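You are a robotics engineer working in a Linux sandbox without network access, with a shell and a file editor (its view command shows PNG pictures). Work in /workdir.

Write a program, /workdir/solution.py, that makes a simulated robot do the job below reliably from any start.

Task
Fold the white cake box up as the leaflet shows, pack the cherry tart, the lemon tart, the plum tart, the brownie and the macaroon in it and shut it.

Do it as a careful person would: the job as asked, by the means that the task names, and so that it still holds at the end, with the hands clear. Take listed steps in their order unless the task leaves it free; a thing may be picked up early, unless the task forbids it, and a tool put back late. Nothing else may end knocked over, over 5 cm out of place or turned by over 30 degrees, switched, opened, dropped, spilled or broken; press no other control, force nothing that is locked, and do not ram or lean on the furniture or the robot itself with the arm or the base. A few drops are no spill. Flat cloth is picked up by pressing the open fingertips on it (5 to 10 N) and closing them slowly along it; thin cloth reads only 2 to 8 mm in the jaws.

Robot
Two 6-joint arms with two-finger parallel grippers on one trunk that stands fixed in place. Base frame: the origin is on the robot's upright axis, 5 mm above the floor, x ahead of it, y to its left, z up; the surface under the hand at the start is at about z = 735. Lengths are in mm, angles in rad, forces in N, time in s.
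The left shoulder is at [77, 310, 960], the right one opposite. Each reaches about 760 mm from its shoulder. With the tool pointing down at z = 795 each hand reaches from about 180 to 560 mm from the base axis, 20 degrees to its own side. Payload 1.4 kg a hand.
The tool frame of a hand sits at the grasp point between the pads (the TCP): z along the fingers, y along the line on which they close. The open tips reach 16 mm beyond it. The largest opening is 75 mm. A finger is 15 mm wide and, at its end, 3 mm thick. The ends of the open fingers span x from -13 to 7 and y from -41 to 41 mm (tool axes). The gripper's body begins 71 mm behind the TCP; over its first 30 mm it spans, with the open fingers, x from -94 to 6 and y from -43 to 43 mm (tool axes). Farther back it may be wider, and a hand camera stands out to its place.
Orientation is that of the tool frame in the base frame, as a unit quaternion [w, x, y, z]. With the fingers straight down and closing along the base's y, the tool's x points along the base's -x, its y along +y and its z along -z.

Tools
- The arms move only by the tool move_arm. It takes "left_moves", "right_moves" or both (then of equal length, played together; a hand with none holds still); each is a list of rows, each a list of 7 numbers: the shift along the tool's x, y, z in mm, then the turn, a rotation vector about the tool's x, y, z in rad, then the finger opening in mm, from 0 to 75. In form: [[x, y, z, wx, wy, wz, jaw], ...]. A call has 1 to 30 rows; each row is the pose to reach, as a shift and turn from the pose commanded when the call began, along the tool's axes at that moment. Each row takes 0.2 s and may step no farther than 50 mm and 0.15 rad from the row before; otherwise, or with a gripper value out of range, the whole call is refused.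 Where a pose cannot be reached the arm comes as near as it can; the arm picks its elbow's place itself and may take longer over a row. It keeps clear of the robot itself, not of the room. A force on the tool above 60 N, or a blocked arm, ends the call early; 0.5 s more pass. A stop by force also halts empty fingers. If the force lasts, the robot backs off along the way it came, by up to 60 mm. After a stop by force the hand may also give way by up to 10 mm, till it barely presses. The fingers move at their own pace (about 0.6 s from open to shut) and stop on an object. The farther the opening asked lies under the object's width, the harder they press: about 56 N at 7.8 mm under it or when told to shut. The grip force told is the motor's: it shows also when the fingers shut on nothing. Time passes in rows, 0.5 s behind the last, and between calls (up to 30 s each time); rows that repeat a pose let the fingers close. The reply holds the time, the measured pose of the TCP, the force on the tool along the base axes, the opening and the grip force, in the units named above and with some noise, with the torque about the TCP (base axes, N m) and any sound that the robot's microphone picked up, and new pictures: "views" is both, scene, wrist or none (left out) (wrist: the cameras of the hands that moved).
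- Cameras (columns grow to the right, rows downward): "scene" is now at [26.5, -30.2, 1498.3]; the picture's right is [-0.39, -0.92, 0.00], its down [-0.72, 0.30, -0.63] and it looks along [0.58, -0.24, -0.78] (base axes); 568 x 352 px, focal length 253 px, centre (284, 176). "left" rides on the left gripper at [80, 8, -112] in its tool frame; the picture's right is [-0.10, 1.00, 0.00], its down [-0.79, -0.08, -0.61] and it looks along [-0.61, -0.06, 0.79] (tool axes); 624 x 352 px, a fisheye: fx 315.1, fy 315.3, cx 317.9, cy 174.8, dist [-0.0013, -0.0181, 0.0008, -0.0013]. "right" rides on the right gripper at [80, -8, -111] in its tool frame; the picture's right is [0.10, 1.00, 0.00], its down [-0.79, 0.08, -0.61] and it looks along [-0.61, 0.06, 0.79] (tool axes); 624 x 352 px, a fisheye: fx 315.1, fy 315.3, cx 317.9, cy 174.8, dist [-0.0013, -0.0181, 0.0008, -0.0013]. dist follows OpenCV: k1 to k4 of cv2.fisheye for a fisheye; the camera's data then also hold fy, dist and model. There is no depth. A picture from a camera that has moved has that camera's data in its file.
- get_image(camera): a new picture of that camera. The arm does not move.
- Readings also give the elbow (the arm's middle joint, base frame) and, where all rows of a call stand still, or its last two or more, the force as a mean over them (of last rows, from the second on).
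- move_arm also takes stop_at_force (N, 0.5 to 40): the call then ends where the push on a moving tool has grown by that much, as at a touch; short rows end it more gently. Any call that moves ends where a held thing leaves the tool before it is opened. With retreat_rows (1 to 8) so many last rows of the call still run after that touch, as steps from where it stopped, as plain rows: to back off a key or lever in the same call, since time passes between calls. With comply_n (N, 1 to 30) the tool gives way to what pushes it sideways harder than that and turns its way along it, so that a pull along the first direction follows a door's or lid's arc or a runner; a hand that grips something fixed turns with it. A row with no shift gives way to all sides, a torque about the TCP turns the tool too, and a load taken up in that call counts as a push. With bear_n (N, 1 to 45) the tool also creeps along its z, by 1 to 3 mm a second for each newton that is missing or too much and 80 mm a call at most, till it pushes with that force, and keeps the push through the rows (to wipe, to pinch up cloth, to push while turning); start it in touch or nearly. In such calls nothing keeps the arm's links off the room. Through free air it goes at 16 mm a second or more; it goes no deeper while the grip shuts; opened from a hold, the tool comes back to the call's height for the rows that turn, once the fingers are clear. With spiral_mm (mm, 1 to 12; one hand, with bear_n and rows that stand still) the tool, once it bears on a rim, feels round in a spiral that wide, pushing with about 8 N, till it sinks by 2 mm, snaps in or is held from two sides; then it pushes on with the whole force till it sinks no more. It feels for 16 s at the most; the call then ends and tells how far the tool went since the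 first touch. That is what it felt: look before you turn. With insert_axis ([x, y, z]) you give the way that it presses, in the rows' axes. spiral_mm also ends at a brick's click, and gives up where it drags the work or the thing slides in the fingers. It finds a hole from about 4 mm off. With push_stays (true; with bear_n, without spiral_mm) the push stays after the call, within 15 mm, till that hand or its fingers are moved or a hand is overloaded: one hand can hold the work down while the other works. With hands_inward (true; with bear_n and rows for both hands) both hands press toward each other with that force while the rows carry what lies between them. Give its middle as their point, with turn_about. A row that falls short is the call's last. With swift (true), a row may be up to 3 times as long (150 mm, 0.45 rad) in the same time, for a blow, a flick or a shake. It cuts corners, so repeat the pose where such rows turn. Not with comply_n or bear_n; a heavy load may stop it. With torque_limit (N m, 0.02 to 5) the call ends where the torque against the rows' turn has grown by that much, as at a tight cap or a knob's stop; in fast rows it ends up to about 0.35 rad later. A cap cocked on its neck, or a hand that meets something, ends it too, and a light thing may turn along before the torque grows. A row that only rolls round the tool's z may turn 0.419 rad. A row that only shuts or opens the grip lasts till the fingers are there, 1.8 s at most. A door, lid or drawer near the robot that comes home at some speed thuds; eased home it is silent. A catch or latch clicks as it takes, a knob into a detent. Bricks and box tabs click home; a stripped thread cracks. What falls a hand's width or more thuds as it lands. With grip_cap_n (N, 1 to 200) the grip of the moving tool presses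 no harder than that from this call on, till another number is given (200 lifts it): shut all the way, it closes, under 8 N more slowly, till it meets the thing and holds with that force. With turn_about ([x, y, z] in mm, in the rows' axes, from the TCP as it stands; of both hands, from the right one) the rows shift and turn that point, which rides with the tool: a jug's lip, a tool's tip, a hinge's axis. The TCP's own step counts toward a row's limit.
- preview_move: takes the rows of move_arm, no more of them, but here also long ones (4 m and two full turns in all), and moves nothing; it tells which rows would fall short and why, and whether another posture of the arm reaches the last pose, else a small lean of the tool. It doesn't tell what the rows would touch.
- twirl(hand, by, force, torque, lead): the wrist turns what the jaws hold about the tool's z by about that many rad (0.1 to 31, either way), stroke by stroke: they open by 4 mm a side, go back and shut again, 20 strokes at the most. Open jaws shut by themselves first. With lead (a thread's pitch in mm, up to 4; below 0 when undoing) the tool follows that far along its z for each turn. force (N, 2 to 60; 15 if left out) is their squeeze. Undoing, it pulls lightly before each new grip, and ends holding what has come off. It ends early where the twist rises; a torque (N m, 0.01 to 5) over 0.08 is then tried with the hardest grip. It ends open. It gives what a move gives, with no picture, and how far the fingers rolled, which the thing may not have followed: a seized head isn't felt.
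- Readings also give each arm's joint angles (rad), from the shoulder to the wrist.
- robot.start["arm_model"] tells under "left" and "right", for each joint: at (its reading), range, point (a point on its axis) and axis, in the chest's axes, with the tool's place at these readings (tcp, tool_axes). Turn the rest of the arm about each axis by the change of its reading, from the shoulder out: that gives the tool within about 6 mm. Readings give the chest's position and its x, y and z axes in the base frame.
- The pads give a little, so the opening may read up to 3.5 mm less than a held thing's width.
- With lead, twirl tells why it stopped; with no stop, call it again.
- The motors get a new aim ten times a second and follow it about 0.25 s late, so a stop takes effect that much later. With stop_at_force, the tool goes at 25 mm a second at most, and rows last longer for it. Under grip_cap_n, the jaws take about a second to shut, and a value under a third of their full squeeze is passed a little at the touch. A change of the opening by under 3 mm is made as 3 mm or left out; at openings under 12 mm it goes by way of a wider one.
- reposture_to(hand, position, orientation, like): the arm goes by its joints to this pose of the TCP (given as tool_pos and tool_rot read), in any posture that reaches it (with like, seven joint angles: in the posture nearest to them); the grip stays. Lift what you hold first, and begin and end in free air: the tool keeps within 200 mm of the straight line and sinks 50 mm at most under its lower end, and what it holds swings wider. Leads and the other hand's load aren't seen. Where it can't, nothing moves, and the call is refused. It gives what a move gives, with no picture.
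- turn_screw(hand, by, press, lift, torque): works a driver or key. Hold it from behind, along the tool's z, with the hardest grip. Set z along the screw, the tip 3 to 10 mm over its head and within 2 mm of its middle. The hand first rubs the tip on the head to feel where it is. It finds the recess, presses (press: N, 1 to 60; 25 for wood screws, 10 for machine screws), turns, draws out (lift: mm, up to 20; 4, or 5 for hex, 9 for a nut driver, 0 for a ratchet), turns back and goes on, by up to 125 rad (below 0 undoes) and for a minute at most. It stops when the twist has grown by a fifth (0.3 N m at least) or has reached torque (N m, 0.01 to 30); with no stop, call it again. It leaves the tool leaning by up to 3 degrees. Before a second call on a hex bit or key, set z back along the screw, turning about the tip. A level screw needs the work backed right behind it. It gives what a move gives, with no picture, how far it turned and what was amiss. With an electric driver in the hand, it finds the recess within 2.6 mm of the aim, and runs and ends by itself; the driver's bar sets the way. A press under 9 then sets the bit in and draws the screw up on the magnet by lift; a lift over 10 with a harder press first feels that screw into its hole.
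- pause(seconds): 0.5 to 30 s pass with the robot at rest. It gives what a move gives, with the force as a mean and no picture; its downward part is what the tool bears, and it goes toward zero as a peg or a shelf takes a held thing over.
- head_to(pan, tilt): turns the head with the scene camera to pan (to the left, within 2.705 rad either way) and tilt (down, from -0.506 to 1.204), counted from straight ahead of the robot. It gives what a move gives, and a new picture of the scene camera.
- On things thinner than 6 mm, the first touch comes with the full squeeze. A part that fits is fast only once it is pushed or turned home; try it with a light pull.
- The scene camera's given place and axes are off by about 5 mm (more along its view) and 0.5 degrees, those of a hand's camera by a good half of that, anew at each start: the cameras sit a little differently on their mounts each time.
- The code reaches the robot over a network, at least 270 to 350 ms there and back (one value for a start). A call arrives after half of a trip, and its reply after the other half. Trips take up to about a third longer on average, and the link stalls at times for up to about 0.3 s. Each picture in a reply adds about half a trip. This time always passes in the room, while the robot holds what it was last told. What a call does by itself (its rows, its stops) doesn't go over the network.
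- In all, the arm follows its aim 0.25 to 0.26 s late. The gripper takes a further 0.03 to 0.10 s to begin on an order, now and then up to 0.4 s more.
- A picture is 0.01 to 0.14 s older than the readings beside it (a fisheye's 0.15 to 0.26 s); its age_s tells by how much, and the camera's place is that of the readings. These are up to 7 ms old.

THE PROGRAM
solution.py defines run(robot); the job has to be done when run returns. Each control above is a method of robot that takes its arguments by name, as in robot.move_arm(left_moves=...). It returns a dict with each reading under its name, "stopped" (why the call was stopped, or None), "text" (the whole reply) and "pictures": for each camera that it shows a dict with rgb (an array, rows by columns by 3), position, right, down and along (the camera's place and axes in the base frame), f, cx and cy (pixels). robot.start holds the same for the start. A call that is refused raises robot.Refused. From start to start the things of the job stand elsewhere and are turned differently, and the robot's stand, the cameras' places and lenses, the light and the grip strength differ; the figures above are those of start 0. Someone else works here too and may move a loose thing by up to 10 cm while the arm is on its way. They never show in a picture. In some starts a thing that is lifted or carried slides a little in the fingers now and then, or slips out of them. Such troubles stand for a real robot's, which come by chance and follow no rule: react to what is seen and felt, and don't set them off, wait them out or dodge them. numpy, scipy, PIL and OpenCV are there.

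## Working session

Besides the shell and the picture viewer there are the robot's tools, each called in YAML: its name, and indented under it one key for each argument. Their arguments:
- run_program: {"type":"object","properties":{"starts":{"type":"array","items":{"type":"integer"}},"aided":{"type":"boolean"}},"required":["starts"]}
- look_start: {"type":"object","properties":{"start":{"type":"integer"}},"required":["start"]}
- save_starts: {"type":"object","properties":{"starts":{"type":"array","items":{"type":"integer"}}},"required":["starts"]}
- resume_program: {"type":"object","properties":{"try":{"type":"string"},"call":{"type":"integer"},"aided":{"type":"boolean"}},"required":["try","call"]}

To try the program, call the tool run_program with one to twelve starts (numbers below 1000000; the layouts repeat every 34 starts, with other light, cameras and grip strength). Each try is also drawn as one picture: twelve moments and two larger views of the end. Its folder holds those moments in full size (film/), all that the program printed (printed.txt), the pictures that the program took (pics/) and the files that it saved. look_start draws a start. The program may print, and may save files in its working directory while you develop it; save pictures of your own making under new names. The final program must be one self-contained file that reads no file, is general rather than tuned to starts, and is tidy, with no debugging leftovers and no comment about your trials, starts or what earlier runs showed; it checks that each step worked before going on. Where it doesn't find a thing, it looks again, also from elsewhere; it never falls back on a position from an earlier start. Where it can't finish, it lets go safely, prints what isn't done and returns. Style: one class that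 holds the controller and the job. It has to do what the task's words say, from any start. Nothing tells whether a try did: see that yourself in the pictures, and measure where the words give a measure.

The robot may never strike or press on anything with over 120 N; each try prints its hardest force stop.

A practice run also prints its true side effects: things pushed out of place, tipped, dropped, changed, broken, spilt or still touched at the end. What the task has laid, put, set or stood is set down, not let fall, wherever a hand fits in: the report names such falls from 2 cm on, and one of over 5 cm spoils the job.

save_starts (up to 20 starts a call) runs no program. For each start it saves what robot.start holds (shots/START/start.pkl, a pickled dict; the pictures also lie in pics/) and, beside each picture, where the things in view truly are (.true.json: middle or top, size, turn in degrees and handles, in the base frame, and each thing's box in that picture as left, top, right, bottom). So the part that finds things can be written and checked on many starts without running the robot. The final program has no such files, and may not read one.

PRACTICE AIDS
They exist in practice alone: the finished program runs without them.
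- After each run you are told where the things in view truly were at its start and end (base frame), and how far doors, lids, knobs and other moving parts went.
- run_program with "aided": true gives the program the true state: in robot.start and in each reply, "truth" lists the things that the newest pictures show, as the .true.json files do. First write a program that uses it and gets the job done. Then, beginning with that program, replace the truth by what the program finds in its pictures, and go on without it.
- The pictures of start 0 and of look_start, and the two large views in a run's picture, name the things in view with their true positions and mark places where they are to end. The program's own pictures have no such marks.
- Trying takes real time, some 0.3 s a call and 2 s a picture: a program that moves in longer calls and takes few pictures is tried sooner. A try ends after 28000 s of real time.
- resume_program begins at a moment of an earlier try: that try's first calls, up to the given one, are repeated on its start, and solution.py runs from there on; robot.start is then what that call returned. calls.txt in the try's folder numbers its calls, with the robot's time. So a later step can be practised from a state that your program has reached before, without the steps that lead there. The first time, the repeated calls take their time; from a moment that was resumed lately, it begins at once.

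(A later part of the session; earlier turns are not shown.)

```bash
cd /workdir && python3 - <<'E'
import sys; sys.path.insert(0,'dev')
from lib import *
np.set_printoptions(precision=3)
for n in (20,0):
    st=pickle.load(open(f'shots/{n}/start.pkl','rb'))
    class R: start=st
    s=CakeBoxPacker(R)
    for h in HANDS:
        T,J,P=s.forward(h,np.zeros(6)); print(n,h); print(np.c_[P,J[3:].T,s.model[h]['span']]); print(T[:3])
print(st.keys()); print(st['text'][:1500])
E
```

```text
20 left
[[  60.2    300.     919.1      0.       0.      -1.      -2.543    2.979]
 [  80.226  299.974  960.       0.       1.       0.      -1.496    2.019]
 [  80.247  299.953 1224.008    0.       1.       0.       0.42     3.014]
 [  20.291  300.03  1469.007    0.       1.      -0.      -1.496    1.496]
 [ -19.231  299.995 1542.965   -1.       0.       0.       0.075    3.067]
 [  20.284  264.647 1542.994    0.       1.       0.      -2.019    2.019]]
[[   1.       0.      -0.      64.279]
 [  -0.      -0.      -1.     133.611]
 [  -0.       1.      -0.    1542.996]]
20 right
[[  60.2   -300.     919.1      0.       0.       1.      -2.543    2.979]
 [  80.201 -300.014  960.       0.       1.       0.      -1.496    2.019]
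 [  80.217 -299.975 1224.049    0.       1.       0.       0.42     3.014]
 [  20.218 -299.94  1468.992    0.       1.       0.      -1.496    1.496]
 [ -19.296 -299.953 1542.978    1.      -0.      -0.       0.075    3.067]
 [  20.245 -264.64  1543.024    0.       1.      -0.      -2.019    2.019]]
[[   1.       0.       0.      64.187]
 [  -0.      -0.       1.    -133.621]
 [   0.      -1.      -0.    1543.015]]
0 left
[[  60.     299.8    919.1      0.       0.      -1.      -2.543    2.979]
 [  80.008  299.768  960.       0.       1.       0.      -1.496    2.019]
 [  80.008  299.785 1224.005    0.       1.       0.       0.42     3.014]
 [  20.024  299.795 1468.985    0.       1.       0.      -1.496    1.496]
 [ -19.45   299.797 1543.009   -1.       0.       0.       0.075    3.067]
 [  20.032  264.513 1543.04     0.       1.       0.      -2.019    2.019]]
[[   1.       0.      -0.      64.033]
 [  -0.      -0.      -1.     133.505]
 [  -0.       1.      -0.    1543.079]]
0 right
[[  60.    -300.2    919.1      0.       0.       1.      -2.543    2.979]
 [  79.946 -300.196  960.      -0.       1.       0.      -1.496    2.019]
 [  80.007 -300.224 1223.993   -0.       1.       0.       0.42     3.014]
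 [  19.931 -300.202 1468.977   -0.       1.       0.      -1.496    1.496]
 [ -19.507 -300.207 1543.002    1.       0.       0.       0.075    3.067]
 [  19.899 -264.929 1542.988    0.       1.      -0.      -2.019    2.019]]
[[   1.       0.       0.      63.885]
 [  -0.      -0.       1.    -133.911]
 [   0.      -1.      -0.    1542.963]]
dict_keys(['stopped', 'text', 't', 'left_tool_pos', 'left_tool_rot', 'left_ft_force', 'left_moment', 'left_gripper_width', 'left_grasp_force', 'left_joint angles', 'left_elbow', 'right_tool_pos', 'right_tool_rot', 'right_ft_force', 'right_moment', 'right_gripper_width', 'right_grasp_force', 'right_joint angles', 'right_elbow', 'chest position', 'chest axes', 'head pan, tilt', 'pictures', 'arm_model'])
t: 0.0
left_tool_pos: [273.8, 445.4, 985.4]
left_tool_rot: [-0.001, 0.0, 1.0, 0.005]
left_ft_force: [0.7, -0.1, 0.5]
left_moment: [0.02, -0.06, 0.04]
left_gripper_width: 74.9
left_grasp_force: 0.1
left_joint angles: [-0.508, 0.087, 0.0, 1.714, 1.337, 1.581, -0.508]
left_elbow: [98.0, 321.0, 1223.1]
right_tool_pos: [305.0, -129.3, 993.3]
right_tool_rot: [-0.006, -0.003, 1.0, 0.001]
right_ft_force: [0.0, -1.2, -0.5]
right_moment: [-0.03, 0.0, -0.01]
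right_gripper_width: 74.9
right_grasp_force: 0.0
right_joint angles: [0.531, 0.255, 0.0, 1.487, 1.408, 1.564, 0.525]
right_elbow: [134.1, -255.7, 1216.1]
chest position: [-0.0, -0.2, 960.0]
chest axes: [[1.0, 0.0, 0.0], [0.0, 1.0, 0.0], [0.0, 0.0, 1.0]]
head pan, tilt: [-0.396, 0.887]
```

```bash
cd /workdir; ls; ls dev runs; cat dev/p0_head.py
```

```text
dev
pics
runs
shots
solution.py
start0
dev:
an1.py
an2.py
an3.py
an4.py
base0.py
cam.py
dbg.py
exp.py
fake.py
kin.py
lib.py
mk.sh
mont.py
p0_head.py
p1_arm.py
p2_see.py
reach.py
vis.py

runs:
003_start2
004_start2
005_start2
006_start2
007_start2
008_start20
009_start20
010_start20
011_start20
012_start20
013_start20
014_start20
015_start20
016_start20
"""Folds the cake box as its leaflet shows, packs the five pastries in it and shuts it.

Lengths are in mm and poses are 4x4 matrices. The box frame has its origin on the table under the
middle of the box's floor, u towards the box's right side, v towards its back and z up.
"""
import cv2
import numpy as np
from scipy.spatial.transform import Rotation

HANDS = ('left', 'right')
UP = np.array([0., 0., 1.])


def rotation(vector):
    return cv2.Rodrigues(np.asarray(vector, float))[0]


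def rotvec(matrix):
    return Rotation.from_matrix(matrix).as_rotvec()


def unit(v):
    v = np.asarray(v, float)
    return v / (np.linalg.norm(v, axis=-1, keepdims=True) + 1e-12)


def about(axis, degrees):
    return rotation(unit(axis) * np.radians(degrees))


def pose(R=np.eye(3), p=(0, 0, 0)):
    M = np.eye(4)
    M[:3, :3], M[:3, 3] = R, p
    return M


def inverse(M):
    return pose(M[:3, :3].T, -M[:3, :3].T @ M[:3, 3])


def apply(M, points):
    return np.asarray(points, float) @ M[:3, :3].T + M[:3, 3]


def nudged(M, twist):
    """The pose shifted by twist[:3] and turned on the spot by twist[3:]."""
    return pose(rotation(twist[3:]) @ M[:3, :3], M[:3, 3] + twist[:3])


def gap(A, B):
    """The twist that nudges pose A into pose B."""
    return np.r_[B[:3, 3] - A[:3, 3], rotvec(B[:3, :3] @ A[:3, :3].T)]


def inside(polygon, points):
    a = np.asarray(polygon, float)
    b = np.roll(a, -1, 0)
    x, y = points[:, 0, None], points[:, 1, None]
    cross = (b[:, 0] - a[:, 0]) * (y - a[:, 1]) / (b[:, 1] - a[:, 1] + 1e-12) + a[:, 0]
    return (((a[:, 1] > y) != (b[:, 1] > y)) & (x < cross)).sum(1) % 2 == 1


def project(picture, points):
    """Pixels of points that are given in the camera's own frame."""
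    x, y, z = points[..., 0], points[..., 1], points[..., 2]
    if picture.get('model') == 'fisheye':
        r = np.hypot(x, y) + 1e-9
        angle = np.arctan2(r, z)
        scale = angle * np.polyval([*picture['dist'][::-1], 1], np.minimum(angle, 1.4) ** 2) / r
    else:
        scale = 1 / np.maximum(z, 1.)
    return np.stack([picture['cx'] + picture['f'] * scale * x,
                     picture['cy'] + picture.get('fy', picture['f']) * scale * y], -1)


def rays(picture, pixels):
    """Unit rays through pixels, in the camera's own frame."""
    pixels = np.asarray(pixels, float)
    x = (pixels[..., 0] - picture['cx']) / picture['f']
    y = (pixels[..., 1] - picture['cy']) / picture.get('fy', picture['f'])
    if picture.get('model') != 'fisheye':
        return unit(np.stack([x, y, np.ones_like(x)], -1))
    angle = r = np.hypot(x, y) + 1e-9
    for _ in range(6):
        angle = r / np.polyval([*picture['dist'][::-1], 1], angle ** 2)
    return np.stack([np.sin(angle) * x / r, np.sin(angle) * y / r, np.cos(angle)], -1)


def sample(image, pixels):
    pixels = np.asarray(pixels, np.float32)
    return cv2.remap(image, pixels[..., 0], pixels[..., 1], cv2.INTER_LINEAR, borderMode=cv2.BORDER_REPLICATE)


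def corners(low, high):
    return np.array([[x, y, z] for x in (low[0], high[0]) for y in (low[1], high[1]) for z in (low[2], high[2])], float)


def blank_panels():
    """name: (parent, point on the crease, direction away from the crease, outline), on the flat blank."""
    def both(half):
        return half + [(-u, v) for u, v in half[::-1]]

    panels = {
        'floor': (None, None, None, both([(96.5, -86.5), (96.5, 86.5)])),
        'front': ('floor', (0, -86.5), (0, -1), both([(97.7, -127.7), (97.7, -86.5)])),
        'top': ('front', (0, -127.7), (0, -1), both([(93.7, -134.5), (93.7, -127.7)])),
        'inner': ('top', (0, -134.5), (0, -1), both([(37.5, -172.5), (37.5, -175.2), (72, -175.2), (72, -172.5),
                                                     (91.7, -172.5), (93, -134.5)])),
        'back': ('floor', (0, 86.5), (0, 1), both([(96.5, 86.5), (96.5, 127.5)])),
        'lid': ('back', (0, 127.5), (0, 1), both([(92.3, 127.5), (92.3, 290.5)])),
        'flap': ('lid', (0, 290.5), (0, 1), both([(86.2, 290.5), (75.2, 323.5)]))}
    for name, s in (('R', 1), ('L', -1)):
        def mirrored(points):
            return [(s * u, v) for u, v in points][::s]

        panels['side' + name] = ('floor', (s * 96.5, 0), (s, 0), mirrored(
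            [(96.5, -83.2), (137.5, -83.2), (137.5, 83.2), (96.5, 83.2)]))
        panels['fear' + name] = ('side' + name, (s * 117, -83.2), (0, -1), mirrored(
            [(99.8, -135.3), (124.3, -135.3), (135.4, -117.5), (135.4, -83.2), (99.8, -83.2)]))
        panels['bear' + name] = ('side' + name, (s * 117, 83.2), (0, 1), mirrored(
            [(99.5, 83.2), (135.4, 83.2), (135.4, 112.7), (124.3, 130.8), (99.5, 130.8)]))
        panels['wing' + name] = ('lid', (s * 92.3, 209), (s, 0), mirrored(
            [(92.3, 132), (102, 135.8), (111, 145.2), (118.3, 155.8), (124.8, 170), (124.8, 271), (92.3, 284)]))
    return panels


CARD = 3.
PANELS = blank_panels()
NAMES = list(PANELS)
SLOTS = [[(s * 36.5, -77.6), (s * 72.8, -77.6), (s * 72.8, -81.4), (s * 36.5, -81.4)][::s] for s in (1, -1)]

# One finger in the tool frame with the jaws shut, and the friction of each joint as a lag in rad.
FINGER = np.array([[6.5, 0, 16], [6.5, 2.5, 16], [-5.5, 0, 16], [-5.5, 2.5, 16], [7, 0, -66], [7, 25, -66],
                   [7, 25, -50], [7, 8, -12], [-56, 0, -36], [-56, 20, -40], [-94, 0, -55], [-94, 25, -55]], float)
JOINT_LAG = np.array([.005, .011, .010, .008, .008, .008])

# Layout of the filter's state: the box's pose, each arm's joint offsets and remaining pose error,
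# the scene camera's pose error and the angles of the creases (degrees).
BOX = slice(0, 6)
OFFSETS = {'left': slice(6, 12), 'right': slice(18, 24)}
SLACK = {'left': slice(12, 18), 'right': slice(24, 30), 'scene': slice(30, 36)}
CREASE = {name: 35 + i for i, name in enumerate(NAMES) if i}
SLACK_SD = np.array([1.5, 1.5, 1.5, .006, .006, .006])


class Trouble(Exception):
    """A step that could not be done."""
```

```bash
cd /workdir; cat dev/p1_arm.py; cat dev/p2_see.py
```

```text
class CakeBoxPacker:
    def __init__(self, robot):
        self.robot = robot
        self.reading = dict(robot.start)
        self.model, self.aim, self.aim_joints, self.jaw, self.goal = {}, {}, {}, {}, {}
        self.mount = {hand: np.zeros(3) for hand in HANDS}
        self.x = np.zeros(35 + len(NAMES))
        offsets = [.015, .025, .025, .035, .035, .05]
        self.P = np.diag(np.r_[[300, 300, 12, .001, .001, 2], offsets, SLACK_SD, offsets, SLACK_SD,
                               [5, 5, 7, .009, .009, .009], [.01] * (len(NAMES) - 1)] ** 2)
        self.x[2] = 742.
        for hand in HANDS:
            model, chest = robot.start['arm_model'][hand], np.array(robot.start['chest position'])
            at, span, point, axis = (np.delete(model[key], 2, 0) for key in ('at', 'range', 'point', 'axis'))
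            tool = pose(Rotation.from_matrix(np.transpose(model['tool_axes'])).as_matrix(), model['tcp'] + chest)
            span = span + [.04, -.04]
            span[2, 0] = .42
            self.model[hand] = dict(at=at, span=span, point=point + chest, axis=unit(axis), tool=tool)
            self.aim[hand], self.aim_joints[hand], self.goal[hand] = tool, at, tool
            self.jaw[hand] = 75.
        self.rims = self.rim_points()

    # ------------------------------------------------------------------ kinematics

    def forward(self, hand, q):
        """The tool's pose at these joint angles, the Jacobian, and a point on each joint's axis."""
        model = self.model[hand]
        R, t = np.eye(3), np.zeros(3)
        points, axes = np.empty((6, 3)), np.empty((6, 3))
        for i, (point, axis) in enumerate(zip(model['point'], model['axis'])):
            points[i], axes[i] = R @ point + t, R @ axis
            R = R @ rotation(axis * (q[i] - model['at'][i]))
            t = points[i] - R @ point
        tool = pose(R, t) @ model['tool']
        return tool, np.vstack([np.cross(axes, tool[:3, 3] - points).T, axes.T]), points

    def solve(self, hand, target, q):
        """Joint readings, near q, that truly put the tool at the target; None if there are none."""
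        offsets, span = self.x[OFFSETS[hand]], self.model[hand]['span']
        target = nudged(target, -self.x[SLACK[hand]])
        weight = np.array([1, 1, 1, 200, 200, 200.])
        for _ in range(25):
            tool, J, _ = self.forward(hand, q + offsets)
            error = gap(tool, target) * weight
            if np.abs(error).max() < .1:
                return q
            J = J * weight[:, None]
            step = np.linalg.solve(J.T @ J + 20 * np.eye(6), J.T @ error)
            q, before = np.clip(q + step * min(1, .5 / np.abs(step).max()), *span.T), q
            if np.abs(q - before).max() < 1e-5:
                break
        return None

    def joints(self, hand):
        return np.delete(self.reading[hand + '_joint angles'], 2)

    def read_tool(self, hand):
        return pose(self.forward(hand, self.joints(hand))[0][:3, :3], self.reading[hand + '_tool_pos'])

    def tool(self, hand, x=None):
        """Where the tool truly is, as far as the filter knows."""
        x = self.x if x is None else x
        q = self.joints(hand)
        bent = gap(self.forward(hand, q)[0], self.forward(hand, q + x[OFFSETS[hand]])[0])
        return nudged(nudged(self.read_tool(hand), bent), x[SLACK[hand]])

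    # ------------------------------------------------------------------ motion

    def call(self, name, **arguments):
        before = {hand: self.read_tool(hand) for hand in HANDS}
        reply = getattr(self.robot, name)(**arguments)
        self.reading.update(reply)
        for hand in HANDS:
            moved = gap(before[hand], self.read_tool(hand))
            keep = np.exp(-np.linalg.norm(moved[:3]) / 200 - np.linalg.norm(moved[3:]))
            part = SLACK[hand]
            self.x[part] *= keep
            self.P[part] *= keep
            self.P[:, part] *= keep
            self.P[part, part] += np.diag((1 - keep ** 2) * SLACK_SD ** 2)
        return reply

    def steps(self, hand, waypoints, speed):
        """Waypoints (pose, jaw[, speed]) cut into rows; speed is in mm a second."""
        rows, here, jaw = [], self.goal[hand], self.jaw[hand]
        for target, opening, *own in waypoints:
            opening = jaw if opening is None else opening
            twist, stride = gap(here, target), .2 * (own[0] if own else speed)
            turn = min(.1, stride / 120)
            count = int(np.ceil(max(np.linalg.norm(twist[:3]) / min(stride, 36), np.linalg.norm(twist[3:]) / turn, 1)))
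            rows += [(nudged(here, twist * k / count), opening) for k in range(1, count + 1)]
            here, jaw = target, opening
        return rows

    def joint_path(self, hand, rows):
        path, q = [], self.aim_joints[hand]
        for target, _ in rows:
            q = self.solve(hand, target, q)
            if q is None:
                return None
            path.append(q)
        return path

    def move(self, speed=150., hold=0, views=None, grip=None, **waypoints):
        """Takes one or both hands through true poses, leading each joint by its friction."""
        rows = {hand: self.steps(hand, way, speed) for hand, way in waypoints.items()}
        count = max(map(len, rows.values())) + hold
        aims = {}
        for hand in rows:
            rows[hand] += rows[hand][-1:] * (count - len(rows[hand]))
            path = self.joint_path(hand, rows[hand])
            if path is None:
                raise Trouble(f'the {hand} arm cannot reach a pose')
            aims[hand], at, lead = [], self.joints(hand), 0.
            for q in path:
                want = np.clip((q - at) / .003, -1, 1)
                lead = np.where(np.abs(want) > .1, want, .6 * lead)
                aims[hand].append(q + lead * JOINT_LAG)
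                at = np.clip(at, aims[hand][-1] - JOINT_LAG, aims[hand][-1] + JOINT_LAG)
        for first in range(0, count, 30):
            last = min(first + 30, count)
            arguments = {'views': views} if views and last == count else {}
            if grip:
                arguments['grip_cap_n'] = grip
            for hand in rows:
                back = inverse(self.aim[hand])
                moves = [back @ self.forward(hand, q)[0] for q in aims[hand][first:last]]
                arguments[hand + '_moves'] = [[*map(float, M[:3, 3]), *map(float, rotvec(M[:3, :3])), float(jaw)]
                                              for M, (_, jaw) in zip(moves, rows[hand][first:last])]
            reply = self.call('move_arm', **arguments)
            for hand in rows:
                self.aim_joints[hand] = aims[hand][last - 1]
                self.aim[hand] = self.forward(hand, self.aim_joints[hand])[0]
                self.goal[hand], self.jaw[hand] = rows[hand][last - 1]
            if reply['stopped'] or 'out of reach' in reply['text']:
                for hand in rows:
                    self.aim_joints[hand], self.aim[hand] = self.joints(hand), self.read_tool(hand)
                    self.goal[hand] = self.tool(hand)
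                raise Trouble(f"a move ended early ({reply['stopped'] or 'out of reach'})")
        return reply

    # ------------------------------------------------------------------ the box's model

    def box(self, x=None):
        return nudged(np.eye(4), np.r_[(self.x if x is None else x)[:5], 0]) @ pose(
            rotation(UP * (self.x if x is None else x)[5]))

    def angle(self, name):
        return self.x[CREASE[name]]

    def panel_poses(self, x=None):
        """Each panel's pose in the box frame."""
        x = self.x if x is None else x
        poses = {'floor': np.eye(4)}
        for name in NAMES[1:]:
            parent, point, away, _ = PANELS[name]
            point = np.array([*point, CARD / 2])
            R = rotation(np.array([away[1], -away[0], 0]) * np.radians(x[CREASE[name]]))
            poses[name] = poses[parent] @ pose(R, point - R @ point)
        return poses

    @staticmethod
    def carried(name):
        """Indices of a panel and of all that hang on it."""
        return [NAMES.index(name)] + [i for other in NAMES if PANELS[other][0] == name
                                      for i in CakeBoxPacker.carried(other)]

    @staticmethod
    def rim_points():
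        """Points along the blank's cut edges: panel index, u, v and the outward normal."""
        rows = []
        for index, name in enumerate(NAMES):
            for outline in SLOTS if name == 'floor' else [PANELS[name][3]]:
                outline = np.array(outline, float)
                for a, b in zip(outline, np.roll(outline, -1, 0)):
                    count = int(np.linalg.norm(b - a) / 4 + .1)
                    if count:
                        normal = unit([b[1] - a[1], a[0] - b[0]])
                        points = a + np.outer((np.arange(count) + .5) / count, b - a)
                        joined = np.any([inside(PANELS[other][3], points + .5 * normal)
                                         for other in NAMES if other != name], 0)
                        rows += [(index, *point, *normal) for point in points[~joined]]
        return np.array(rows)

    def visible_rims(self, eye, x):
        """The rim points that an eye sees, all in the box frame: panel index, point, normal, tangent."""
        poses = np.array(list(self.panel_poses(x).values()))
        index = self.rims[:, 0].astype(int)
        eyes = np.array([apply(inverse(M), eye) for M in poses])
        flat = np.c_[self.rims[:, 1:3], np.where(eyes[index, 2] > CARD / 2, CARD, 0.)]
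        points = np.einsum('nij,nj->ni', poses[index, :3, :3], flat) + poses[index, :3, 3]
        normals = np.einsum('nij,nj->ni', poses[index, :3, :2], self.rims[:, 3:5])
        seen = np.abs(eyes[index, 2] - CARD / 2) > .08 * np.linalg.norm(points - eye, axis=1)
        for i, name in enumerate(NAMES):
            local = apply(inverse(poses[i]), points)
            t = (eyes[i, 2] - CARD / 2) / (eyes[i, 2] - local[:, 2] + 1e-9)
            behind = np.flatnonzero((t > 0) & (t < .99) & (index != i) & seen)
            hits = eyes[i] + t[behind, None] * (local[behind] - eyes[i])
            seen[behind[inside(PANELS[name][3], hits)]] = False
        return index[seen], points[seen], normals[seen], np.cross(poses[index, :3, 2], normals)[seen]

    # ------------------------------------------------------------------ seeing

    def camera(self, name, picture, x=None):
        """A camera's true pose."""
        x = self.x if x is None else x
        axes = np.transpose([picture['right'], picture['down'], picture['along']])
        told = pose(Rotation.from_matrix(axes).as_matrix(), picture['position'])
        if name == 'scene':
            return nudged(told, x[SLACK[name]])
        return self.tool(name, x) @ pose(p=self.mount[name]) @ inverse(self.read_tool(name)) @ told

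    @staticmethod
    def hand_parts(jaw):
        """Convex parts of a hand, in its tool frame."""
        wide = max(43, jaw / 2 + 25)
        return [(FINGER + [0, jaw / 2, 0]) * [1, s, 1] for s in (1, -1)] + [
            corners((-94, -wide, -100), (7, wide, -62)), corners((-78, -34, -190), (-10, 34, -100)),
            corners((-10, -20, -126), (95, 20, -98))]

    def hidden(self, name, picture):
        """The pixels that the robot itself covers."""
        mask = np.zeros(picture['rgb'].shape[:2], np.uint8)
        to_camera = inverse(self.camera(name, picture))
        for hand in HANDS:
            parts = self.hand_parts(self.reading[hand + '_gripper_width'])
            parts = [apply(self.tool(hand), part) for part in (parts[:3] if hand == name else parts)]
            if hand != name:
                points = self.forward(hand, self.joints(hand))[2]
                ball = corners((-36, -36, -36), (36, 36, 36))
                parts += [np.vstack([a + ball, b + ball]) for a, b in zip(points[:-1], points[1:])]
            for part in parts:
                part = apply(to_camera, part)
                share = np.linspace(0, 1, 4)[:, None, None, None]
                part = (part[:, None] * share + part[None] * (1 - share)).reshape(-1, 3)
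                part = part[part[:, 2] > 20]
                if len(part) > 2:
                    pixels = np.clip(project(picture, part), -3000, 3000).astype(np.int32)
                    cv2.fillConvexPoly(mask, cv2.convexHull(pixels), 1)
        grow = 5 if name == 'scene' else 11
        return cv2.dilate(mask, np.ones((grow, grow), np.uint8)).astype(np.float32)

    @staticmethod
    def whiteness(picture):
        rgb = picture['rgb'].astype(np.float32)
        return np.log(cv2.GaussianBlur((rgb.min(2) + rgb.mean(2)) / 2, (0, 0), .7) + 60)

    def view_of_rims(self, name, picture, mask, x):
        """The rim points in a picture: panel index, base-frame point, pixel, outward pixel normal, weight."""
        camera, box = self.camera(name, picture, x), self.box(x)
        index, points, normals, tangents = self.visible_rims(apply(inverse(box), camera[:3, 3]), x)
        to_camera = inverse(camera) @ box
        local = apply(to_camera, points)
        pixels = project(picture, local)
        along = project(picture, apply(to_camera, points + tangents)) - pixels
        across = unit(np.c_[along[:, 1], -along[:, 0]])
        across *= np.sign(((project(picture, apply(to_camera, points + normals)) - pixels) * across).sum(1))[:, None]
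        keep = np.all((pixels > 3) & (pixels < np.array(mask.shape[::-1]) - 4), 1) & (unit(local)[:, 2] > .5)
        keep[keep] = mask[pixels[keep, 1].astype(int), pixels[keep, 0].astype(int)] == 0
        weight = np.minimum(1, np.linalg.norm(along, axis=1) * 4 / 3)
        return index[keep], apply(box, points[keep]), pixels[keep], across[keep], weight[keep]

    @staticmethod
    def edges_near(white, mask, pixels, across, reach):
        """For each pixel the way to the nearest good drop from card to background, and its strength."""
        steps = np.arange(-reach - 2, reach + 3.)
        line = pixels[:, None] + steps[None, :, None] * across[:, None]
        aside = 1.5 * np.c_[-across[:, 1], across[:, 0]][:, None]
        profile = (sample(white, line) + sample(white, line + aside) + sample(white, line - aside)) / 3
        drop = (profile[:, :-2] - profile[:, 2:]) * (sample(mask, line)[:, 1:-1] == 0)
        peak = (drop[:, 1:-1] >= drop[:, :-2]) & (drop[:, 1:-1] > drop[:, 2:])
        merit = peak * np.minimum(drop[:, 1:-1], .2) * (1 - .5 * (steps[2:-2] / reach) ** 2)
        best, row = merit.argmax(1), np.arange(len(pixels))
        a, b, c = drop[row, best], drop[row, best + 1], drop[row, best + 2]
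        way = steps[2:-2][best] + np.clip(.5 * (a - c) / (a - 2 * b + c - 1e-9), -.5, .5)
        return way, np.clip((b - .04) / .08, 0, 1) * (merit.max(1) > 0)

    def edge_jacobian(self, name, picture, x, index, points, pixels, across):
        """How far each rim pixel moves along its normal for each part of the state."""
        camera, box = self.camera(name, picture, x), self.box(x)
        to_camera = inverse(camera)
        slope = np.stack([((project(picture, apply(to_camera, points + .1 * e)) - pixels) * across).sum(1) * 10
                          for e in np.eye(3)], 1)
        J = np.zeros((len(points), len(x)))
        J[:, BOX] = np.c_[slope, np.cross(points - box[:3, 3], slope)]
        centre = camera[:3, 3] if name == 'scene' else self.tool(name, x)[:3, 3]
        J[:, SLACK[name]] = -np.c_[slope, np.cross(points - centre, slope)]
        if name != 'scene':
            J[:, OFFSETS[name]] = J[:, SLACK[name]] @ self.forward(name, self.joints(name))[1]
        for crease, M in list(self.panel_poses(x).items())[1:]:
            _, point, away, _ = PANELS[crease]
            axis, point = (box @ M)[:3, :3] @ [away[1], -away[0], 0], apply(box @ M, [*point, CARD / 2])
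            swing = (np.cross(axis, points - point) * slope).sum(1) * np.pi / 180
            J[:, CREASE[crease]] = swing * np.isin(index, self.carried(crease))
        return J

    def fit(self, views, x, reaches):
        """Fits the state to the card's edges in the views, starting from x.

        Returns the state, its covariance, and for each panel the weight of its rim that was found and in view.
        """
        prior = np.linalg.inv(self.P)
        tally = np.zeros((2, len(NAMES)))
        for reach in reaches:
            parts = []
            for name, picture, white, mask in views:
                index, points, pixels, across, weight = self.view_of_rims(name, picture, mask, x)
                if len(index):
                    near = max(2, reach // 3) if name == 'scene' else reach
                    way, strength = self.edges_near(white, mask, pixels, across, near)
                    J = self.edge_jacobian(name, picture, x, index, points, pixels, across)
                    parts.append((J, way, strength, weight, index, np.full(len(way), near)))
            if not parts:
                return self.x, self.P, tally
            J, way, strength, weight, index, near = (np.concatenate(part) for part in zip(*parts))
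            step = np.zeros(len(x))
            for share in (1, 1 / 2, 1 / 3, 1 / 4, 1 / 4):
                w = strength * weight / (1 + ((way - J @ step) / (share * near + .3)) ** 2) ** 2 / np.maximum(2, near / 2) ** 2
                information = J.T @ (J * w[:, None]) + prior
                step = np.linalg.solve(information, J.T @ (w * way) - prior @ (x - self.x))
            x = x + step
        found = (strength > .2) & (np.abs(way - J @ step) < 1.5)
        tally = np.array([np.bincount(index, weight * found, len(NAMES)), np.bincount(index, weight, len(NAMES))])
        return x, np.linalg.inv(information), tally

    def views(self, pictures):
        return [(name, picture, self.whiteness(picture), self.hidden(name, picture))
                for name, picture in pictures.items()]

    def loosen(self, shift=0., turn=0., **creases):
        """Tells the filter that the box may have slid, or that creases are near new angles: name=(angle, spread)."""
        self.P[[0, 1, 5], [0, 1, 5]] += np.array([shift, shift, np.radians(turn)]) ** 2
        for name, (angle, spread) in creases.items():
            i = CREASE[name]
            self.P[i] = self.P[:, i] = 0
            self.x[i], self.P[i, i] = angle, spread ** 2

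    @staticmethod
    def apex_near(picture, pixel):
        """The end of the dark finger that points up towards this pixel, and its contrast."""
        left, top = np.round(pixel).astype(int) - 18
        grey = cv2.resize(picture['rgb'][top:top + 42, left:left + 37].astype(np.float32).mean(2), None,
                          fx=4, fy=4, interpolation=cv2.INTER_CUBIC)
        dark, light = np.percentile(grey[-12:], 8), np.percentile(grey[:72], 20)
        count, labels = cv2.connectedComponents((grey < (dark + light) / 2).astype(np.uint8))
        rows, columns = np.nonzero(labels == np.bincount(labels[-1], labels[-1] > 0, count).argmax())
        end = [columns[rows <= rows.min() + 8].mean() + .5, rows.min()]
        return np.array([left, top]) + np.array(end) / 4 - .5, (light - dark) * (rows.min() > 0)

    def find_fingertips(self, hand, picture):
        """Learns where the camera sits against the fingertips, from a picture of them over the white card."""
        self.mount[hand] = np.zeros(3)
        to_camera = inverse(self.camera(hand, picture)) @ self.tool(hand)
        tips = np.array([[6.5, s * (self.reading[hand + '_gripper_width'] / 2 + 1.25), 16] for s in (1, -1)])
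        pixels = project(picture, apply(to_camera, tips))
        seen, contrast = zip(*(self.apex_near(picture, pixel) for pixel in pixels))
        J = np.stack([(project(picture, apply(to_camera, tips - e)) - pixels).ravel() for e in np.eye(3)], 1)
        off = (seen - pixels).ravel()
        mount = np.linalg.solve(J.T @ J + .04 * np.eye(3), J.T @ off)
        good = min(contrast) > 50 and np.abs(J @ mount - off).max() < 1.5 and np.abs(mount).max() < 7
        self.mount[hand] = mount * good
        return good
```

```bash
cd /workdir; cat dev/dbg.py dev/exp.py dev/mk.sh dev/fake.py; cat shots/20/pics/*scene*.true.json | head -c 5000
```

```text
import pickle, time
from PIL import Image
np.set_printoptions(precision=1,suppress=True,linewidth=220)
TN={'right front ear':'fearR','left front ear':'fearL','right back ear':'bearR','left back ear':'bearL','right side':'sideR','left side':'sideL','front wall':'front','wall top':'top','inner wall':'inner','back wall':'back','lid':'lid','lid flap':'flap','right lid wing':'wingR','left lid wing':'wingL'}
class Dev(CakeBoxPacker):
    def __init__(s,robot):
        s.log=[]; s.truth={}; s.tt={}; s.n=0; s.ncall=0; s.tag=''
        super().__init__(robot); s.note(robot.start); s.log.append(('start',robot.start,None))
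    def note(s,r):
        for t in r.get('truth',[]):
            n=t['name'].replace('white cake box ',''); n=TN.get(n,n); s.truth[n]=t; s.tt[n]=s.ncall
    def call(s,name,**a):
        r=super().call(name,**a); s.ncall+=1; s.note(r)
        s.log.append((name,r,dict(x=s.x.copy(),P=s.P.astype(np.float32) if r.get('pictures') else None,tag=s.tag,args=a,mount=dict(s.mount))))
        for l in r['text'].split('\n'):
            if ('sound' in l or 'reach' in l or 'heard' in l or 'click' in l) : print('  !!',s.ncall,l[:150])
        if r['stopped']: print('  !! stopped',s.ncall,r['stopped'])
        return r
    def tangles(s,fresh=True):
        return ' '.join(f"{n}={s.truth[n]['now']:.0f}" for n in NAMES[1:] if n in s.truth and (s.tt[n]==s.ncall or not fresh) and abs(s.truth[n]['now'])>=.5)
    def tbox(s):
        b=s.truth.get('white cake box'); return f"box{[int(v) for v in b['centre']]} y{b['yaw']:.0f} t{b['tilt']}"
    def truth_init(s):
        b=s.truth['white cake box']; s.x[:3]=np.array(b['centre'])-[0,0,1.5]; s.x[5]=np.radians(b['yaw'])
        s.P[[0,1,2,5],[0,1,2,5]]=np.array([.5,.5,.5,.005])**2
    def truth_angles(s,sd=1):
        s.loosen(**{n:(s.truth[n]['now'],sd) for n in NAMES[1:] if n in s.truth})
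    def overlay(s,name,pic,x=None,k=2):
        x=s.x if x is None else x; mask=s.hidden(name,pic)
        im=cv2.resize(pic['rgb'],None,fx=k,fy=k,interpolation=cv2.INTER_CUBIC)
        cs,_=cv2.findContours(cv2.resize(mask.astype(np.uint8),None,fx=k,fy=k),cv2.RETR_LIST,cv2.CHAIN_APPROX_NONE); cv2.drawContours(im,cs,-1,(0,0,255),1)
        idx,P,uv,n,w=s.view_of_rims(name,pic,mask,x)
        if len(idx):
            way,st=s.edges_near(s.whiteness(pic),mask,uv,n,3)
            for p,g in zip(uv,(st>.2)&(abs(way)<1.5)): cv2.circle(im,tuple(int(v) for v in (p+.5)*k),1,(0,255,0) if g else (255,0,0),-1)
        return im
    def save(s):
        pickle.dump(s.log,open('log.pkl','wb'))
    def inbox(s,h,tip=(0.5,0,16)):
        return apply(inverse(s.box())@s.tool(h),tip)
    def say(s,tag,h,tip=(0.5,0,16)):
        g=apply(inverse(s.box())@s.goal[h],tip)
        print(f"{s.ncall:3d} {tag}: goal",g,'is',s.inbox(h,tip),'F',s.box()[:3,:3].T@s.reading[h+'_ft_force'],s.tangles(),s.tbox() if s.tt.get('white cake box')==s.ncall else '')
    def see(s,r,reaches=(24,16,10,6,4,3),only=None):
        v=s.views({k:p for k,p in r['pictures'].items() if only is None or k in only})
        s.x,s.P,t=s.fit(v,s.x.copy(),reaches); print('   fit',t.sum(1),'box',s.x[:3],round(np.degrees(s.x[5]),1))
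    def at(s,p,xdir,lean=(0,0),tip=(0.5,0,16)):
        """box-frame tip position; xdir: tool x heading (deg, box frame); lean: (u,v) degrees that the hand leans toward"""
        R=about(UP,xdir)@np.diag([1.,-1,-1]); R=rotation(np.radians([-lean[1],lean[0],0]))@R
        return s.box()@pose(R,np.array(p,float)-R@tip)
def run(robot):
    s=Dev(robot)
    try: exp(s)
    except Exception as e:
        import traceback; traceback.print_exc(file=__import__('sys').stdout)
    s.save()
def mv(s,**k):
    try: return s.move(**k)
    except Trouble as e: print('   trouble',e)
def exp(s):
    s.truth_init()
    s.see(s.robot.start,only=['right'])
    r=s.move(right=[(s.at((0,180,90),0),75)],hold=2,views='wrist')
    if r['pictures']: s.find_fingertips('right',r['pictures']['right'])
    s.see(r)
    r=s.move(right=[(s.at((100,60,120),60),75)],hold=2,views='wrist'); s.see(r)
    def span(A,B,dz,v=20):
        A=np.array(A,float);B=np.array(B,float); m=(A+B)/2; d=B-A
        return s.at((m[0],v,m[1]+dz),90,(-np.degrees(np.arctan2(d[1],d[0])),0))
    def tell(tag):
        w=s.reading['right_gripper_width']; M=inverse(s.box())@s.tool('right')
        a,b=sorted([apply(M,(0.5,k*w/2,16)) for k in(1,-1)],key=lambda p:p[0])
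        print(f"{s.ncall:3d} {tag}: in",a[::2],'out',b[::2],f"w {w:.1f} g {s.reading['right_grasp_force']:.1f} F",(s.box()[:3,:3].T@s.reading['right_ft_force'])[::2],round((s.box()[:3,:3].T@s.reading['right_moment'])[1],2),s.truth['sideR']['now'])
    for a,caps,press,pre in ((12,(8,9,10,11,12,13,14,15,16,17),55,1.),(12,(12,14,16,18,20,22,24,26,28),70,1.),(28,(0,),55,1.)):
        print('TRY',a,caps,press,pre)
        A=(96.5-a,3); w=a+41+4
        r=s.move(right=[(span(A,(A[0]+w,0),25),w)],hold=2,views='wrist',grip=200); s.truth_angles(); s.loosen(20,4); s.see(r)
        mv(s,right=[(span(A,(A[0]+w,0),10),w),(span(A,(A[0]+w,pre),-press),w)],speed=60,views='wrist'); tell('press')
        if caps[0]: mv(s,right=[(span(A,(137.5,pre),-press),0)],hold=3,views='wrist',grip=caps[0])
        else: mv(s,right=[(span(A,(137.5,pre),-press),w-8)],hold=3,views='wrist')
        tell('squeeze')
        for i,phi in enumerate((8,12,16,20,25,32,45,60)):
            t=np.radians(phi)
            if caps[0]: mv(s,right=[(span(A,(96.5+41*np.cos(t),41*np.sin(t)),-press),0)],speed=25,views='wrist',grip=caps[i+1])
            else: mv(s,right=[(s.goal['right'],w-8-3.1*(i+1)),(span((A[0]+3*(i+1),3),(96.5+41*np.cos(t),41*np.sin(t)),-press),None)],speed=25,views='wrist')
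            tell(f'phi{phi}')
            if s.truth['sideR']['now']<phi/4: break
        mv(s,right=[(nudged(s.goal['right'],np.array([0,0,press-3,0,0,0.])),None),(nudged(s.goal['right'],np.array([0,0,press,0,0,0.])),75)],hold=3,grip=200)
        mv(s,right=[(nudged(s.goal['right'],np.array([0,0,70,0,0,0.])),75)],hold=3,views='wrist'); tell('up')
        if s.truth['sideR']['now']>5: break
#!/bin/bash
cd /workdir; cat dev/p[0-9]*_*.py dev/dbg.py > dev/lib.py; cat dev/lib.py ${1:-dev/exp.py} > solution.py; python3 -c "import solution"
"""kinematic stand-in for the robot, to catch slips in the code before a real try"""
import sys,pickle,copy; sys.path.insert(0,'/workdir'); sys.path.insert(0,'/workdir/dev')
import numpy as np, json, os
import solution as S
class Fake:
    class Refused(Exception): pass
    def __init__(s,n):
        s.start=pickle.load(open(f'/workdir/shots/{n}/start.pkl','rb'))
        s.start['truth']=[t for c in('scene','left','right') for t in json.load(open(f'/workdir/shots/{n}/pics/000_{c}.true.json'))['things']]
        s.r={k:v for k,v in s.start.items() if k!='pictures'}; s.k=S.CakeBoxPacker(s); s.T=dict(s.k.aim); s.q=dict(s.k.aim_joints); s.a=dict(s.q)
        for h in S.HANDS: s.k.model[h]['span']=s.k.model[h]['span']+[-.04,.04]
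    def rep(s): return {**s.r,'pictures':{}}
    def move_arm(s,views=None,**kw):
        for h in S.HANDS:
            rows=kw.get(h+'_moves')
            if not rows: continue
            assert len(rows)<=30; prev=np.eye(4)
            for r in rows:
                M=S.pose(S.rotation(r[3:6]),r[:3]); g=S.gap(prev,M); prev=M
                assert np.linalg.norm(g[:3])<=50 and np.linalg.norm(g[3:])<=.15,g
                s.q[h]=s.k.solve(h,s.T[h]@M,s.q[h]); assert s.q[h] is not None; s.a[h]=np.clip(s.a[h],s.q[h]-S.JOINT_LAG,s.q[h]+S.JOINT_LAG)
            s.T[h]=s.T[h]@M; s.r[h+'_joint angles']=np.insert(s.a[h],2,0).tolist(); s.r[h+'_tool_pos']=s.k.forward(h,s.a[h])[0][:3,3].tolist(); s.r[h+'_gripper_width']=r[6]
        return s.rep()
    def __getattr__(s,n): return lambda **k: s.rep()
if __name__=='__main__':
    os.chdir('/tmp'); S.run(Fake(int(sys.argv[1])))
{"time_s": 0.0, "things": [{"name": "white cake box", "centre": [417.0, -49.0, 747.0], "size": [193.0, 173.0, 3.0], "yaw": -174.0, "tilt": 0, "foot_top_z": [746.0, 749.0], "box": [298, 153, 351, 203]}, {"name": "cherry tart", "centre": [408.0, 350.0, 768.0], "size": [46.0, 46.0, 22.0], "yaw": 107.0, "tilt": 0, "foot_top_z": [758.0, 779.0], "box": [205, 147, 219, 160]}, {"name": "white cake box inside", "top": [418.0, -50.0, 749.0], "size": [166.0, 136.0], "yaw": -174.0}, {"name": "lemon tart", "centre": [430.0, 273.0, 768.0], "size": [46.0, 46.0, 22.0], "yaw": 144.0, "tilt": 0, "foot_top_z": [758.0, 779.0], "box": [228, 146, 242, 159]}, {"name": "plum tart", "centre": [453.0, 196.0, 768.0], "size": [46.0, 46.0, 22.0], "yaw": -179.0, "tilt": 0, "foot_top_z": [758.0, 779.0], "box": [251, 144, 265, 157]}, {"name": "brownie", "centre": [346.0, 294.0, 770.0], "size": [40.0, 40.0, 24.0], "yaw": 115.0, "tilt": 0, "foot_top_z":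 [758.0, 782.0], "box": [215, 164, 229, 179]}, {"name": "macaroon", "centre": [372.0, 208.0, 770.0], "size": [42.0, 42.0, 25.0], "yaw": 107.0, "tilt": 0, "foot_top_z": [758.0, 783.0], "box": [243, 165, 255, 177]}, {"name": "white cake box right front ear", "centre": [290.0, 47.0, 747.0], "handles": [[292.0, 67.0, 747.0]], "moves": "turns", "axis": [0.99, 0.1, 0.0], "pivot": [292.0, 22.0, 747.0], "now": 0.0, "shut_open": [90.0, 0.0], "box": [282, 198, 299, 210]}, {"name": "white cake box right side", "centre": [301.0, -61.0, 747.0], "moves": "turns", "axis": [-0.1, 0.99, 0.0], "pivot": [321.0, -59.0, 747.0], "now": 0.0, "shut_open": [90.0, 0.0], "box": [298, 199, 351, 216]}, {"name": "white cake box front wall", "centre": [406.0, 58.0, 747.0], "moves": "turns", "axis": [0.99, 0.1, 0.0], "pivot": [408.0, 37.0, 747.0], "now": -0.0, "shut_open": [90.0, 0.0], "box": [285, 148, 299, 199]}, {"name": "white cake box wall top", "centre": [404.0, 82.0, 747.0], "moves": "turns", "axis": [0.99, 0.1, 0.0], "pivot": [404.0, 78.0, 747.0], "now": -0.0, "shut_open": [90.0, 0.0], "box": [284, 149, 290, 197]}, {"name": "white cake box right back ear", "centre": [312.0, -167.0, 747.0], "handles": [[318.0, -183.0, 747.0]], "moves": "turns", "axis": [-0.99, -0.1, 0.0], "pivot": [309.0, -144.0, 747.0], "now": 0.0, "shut_open": [90.0, 0.0], "box": [350, 204, 366, 216]}, {"name": "cooling board", "centre": [395.0, 262.0, 752.0], "size": [150.0, 240.0, 12.0], "yaw": -163.0, "tilt": 0, "foot_top_z": [746.0, 758.0], "box": [200, 143, 272, 187]}, {"name": "white cake box inner wall", "centre": [401.0, 105.0, 747.0], "handles": [[400.0, 117.0, 747.0]], "moves": "turns", "axis": [0.99, 0.1, 0.0], "pivot": [403.0, 85.0, 747.0], "now": 0.0, "shut_open": [90.0, 0.0], "box": [272, 149, 289, 197]}, {"name":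 "white cake box back wall", "centre": [429.0, -155.0, 747.0], "moves": "turns", "axis": [-0.99, -0.1, 0.0], "pivot": [426.0, -135.0, 747.0], "now": -0.0, "shut_open": [90.0, 0.0], "box": [350, 153, 364, 205]}, {"name": "white cake box left front ear", "centre": [522.0, 72.0, 747.0], "handles": [[512.0, 90.0, 747.0]], "moves": "turns", "axis": [0.99, 0.1, 0.0], "pivot": [526.0, 46.0, 747.0], "now": 0.0, "shut_open": [90.0, 0.0], "box": [288, 140, 295, 148]}]}
```

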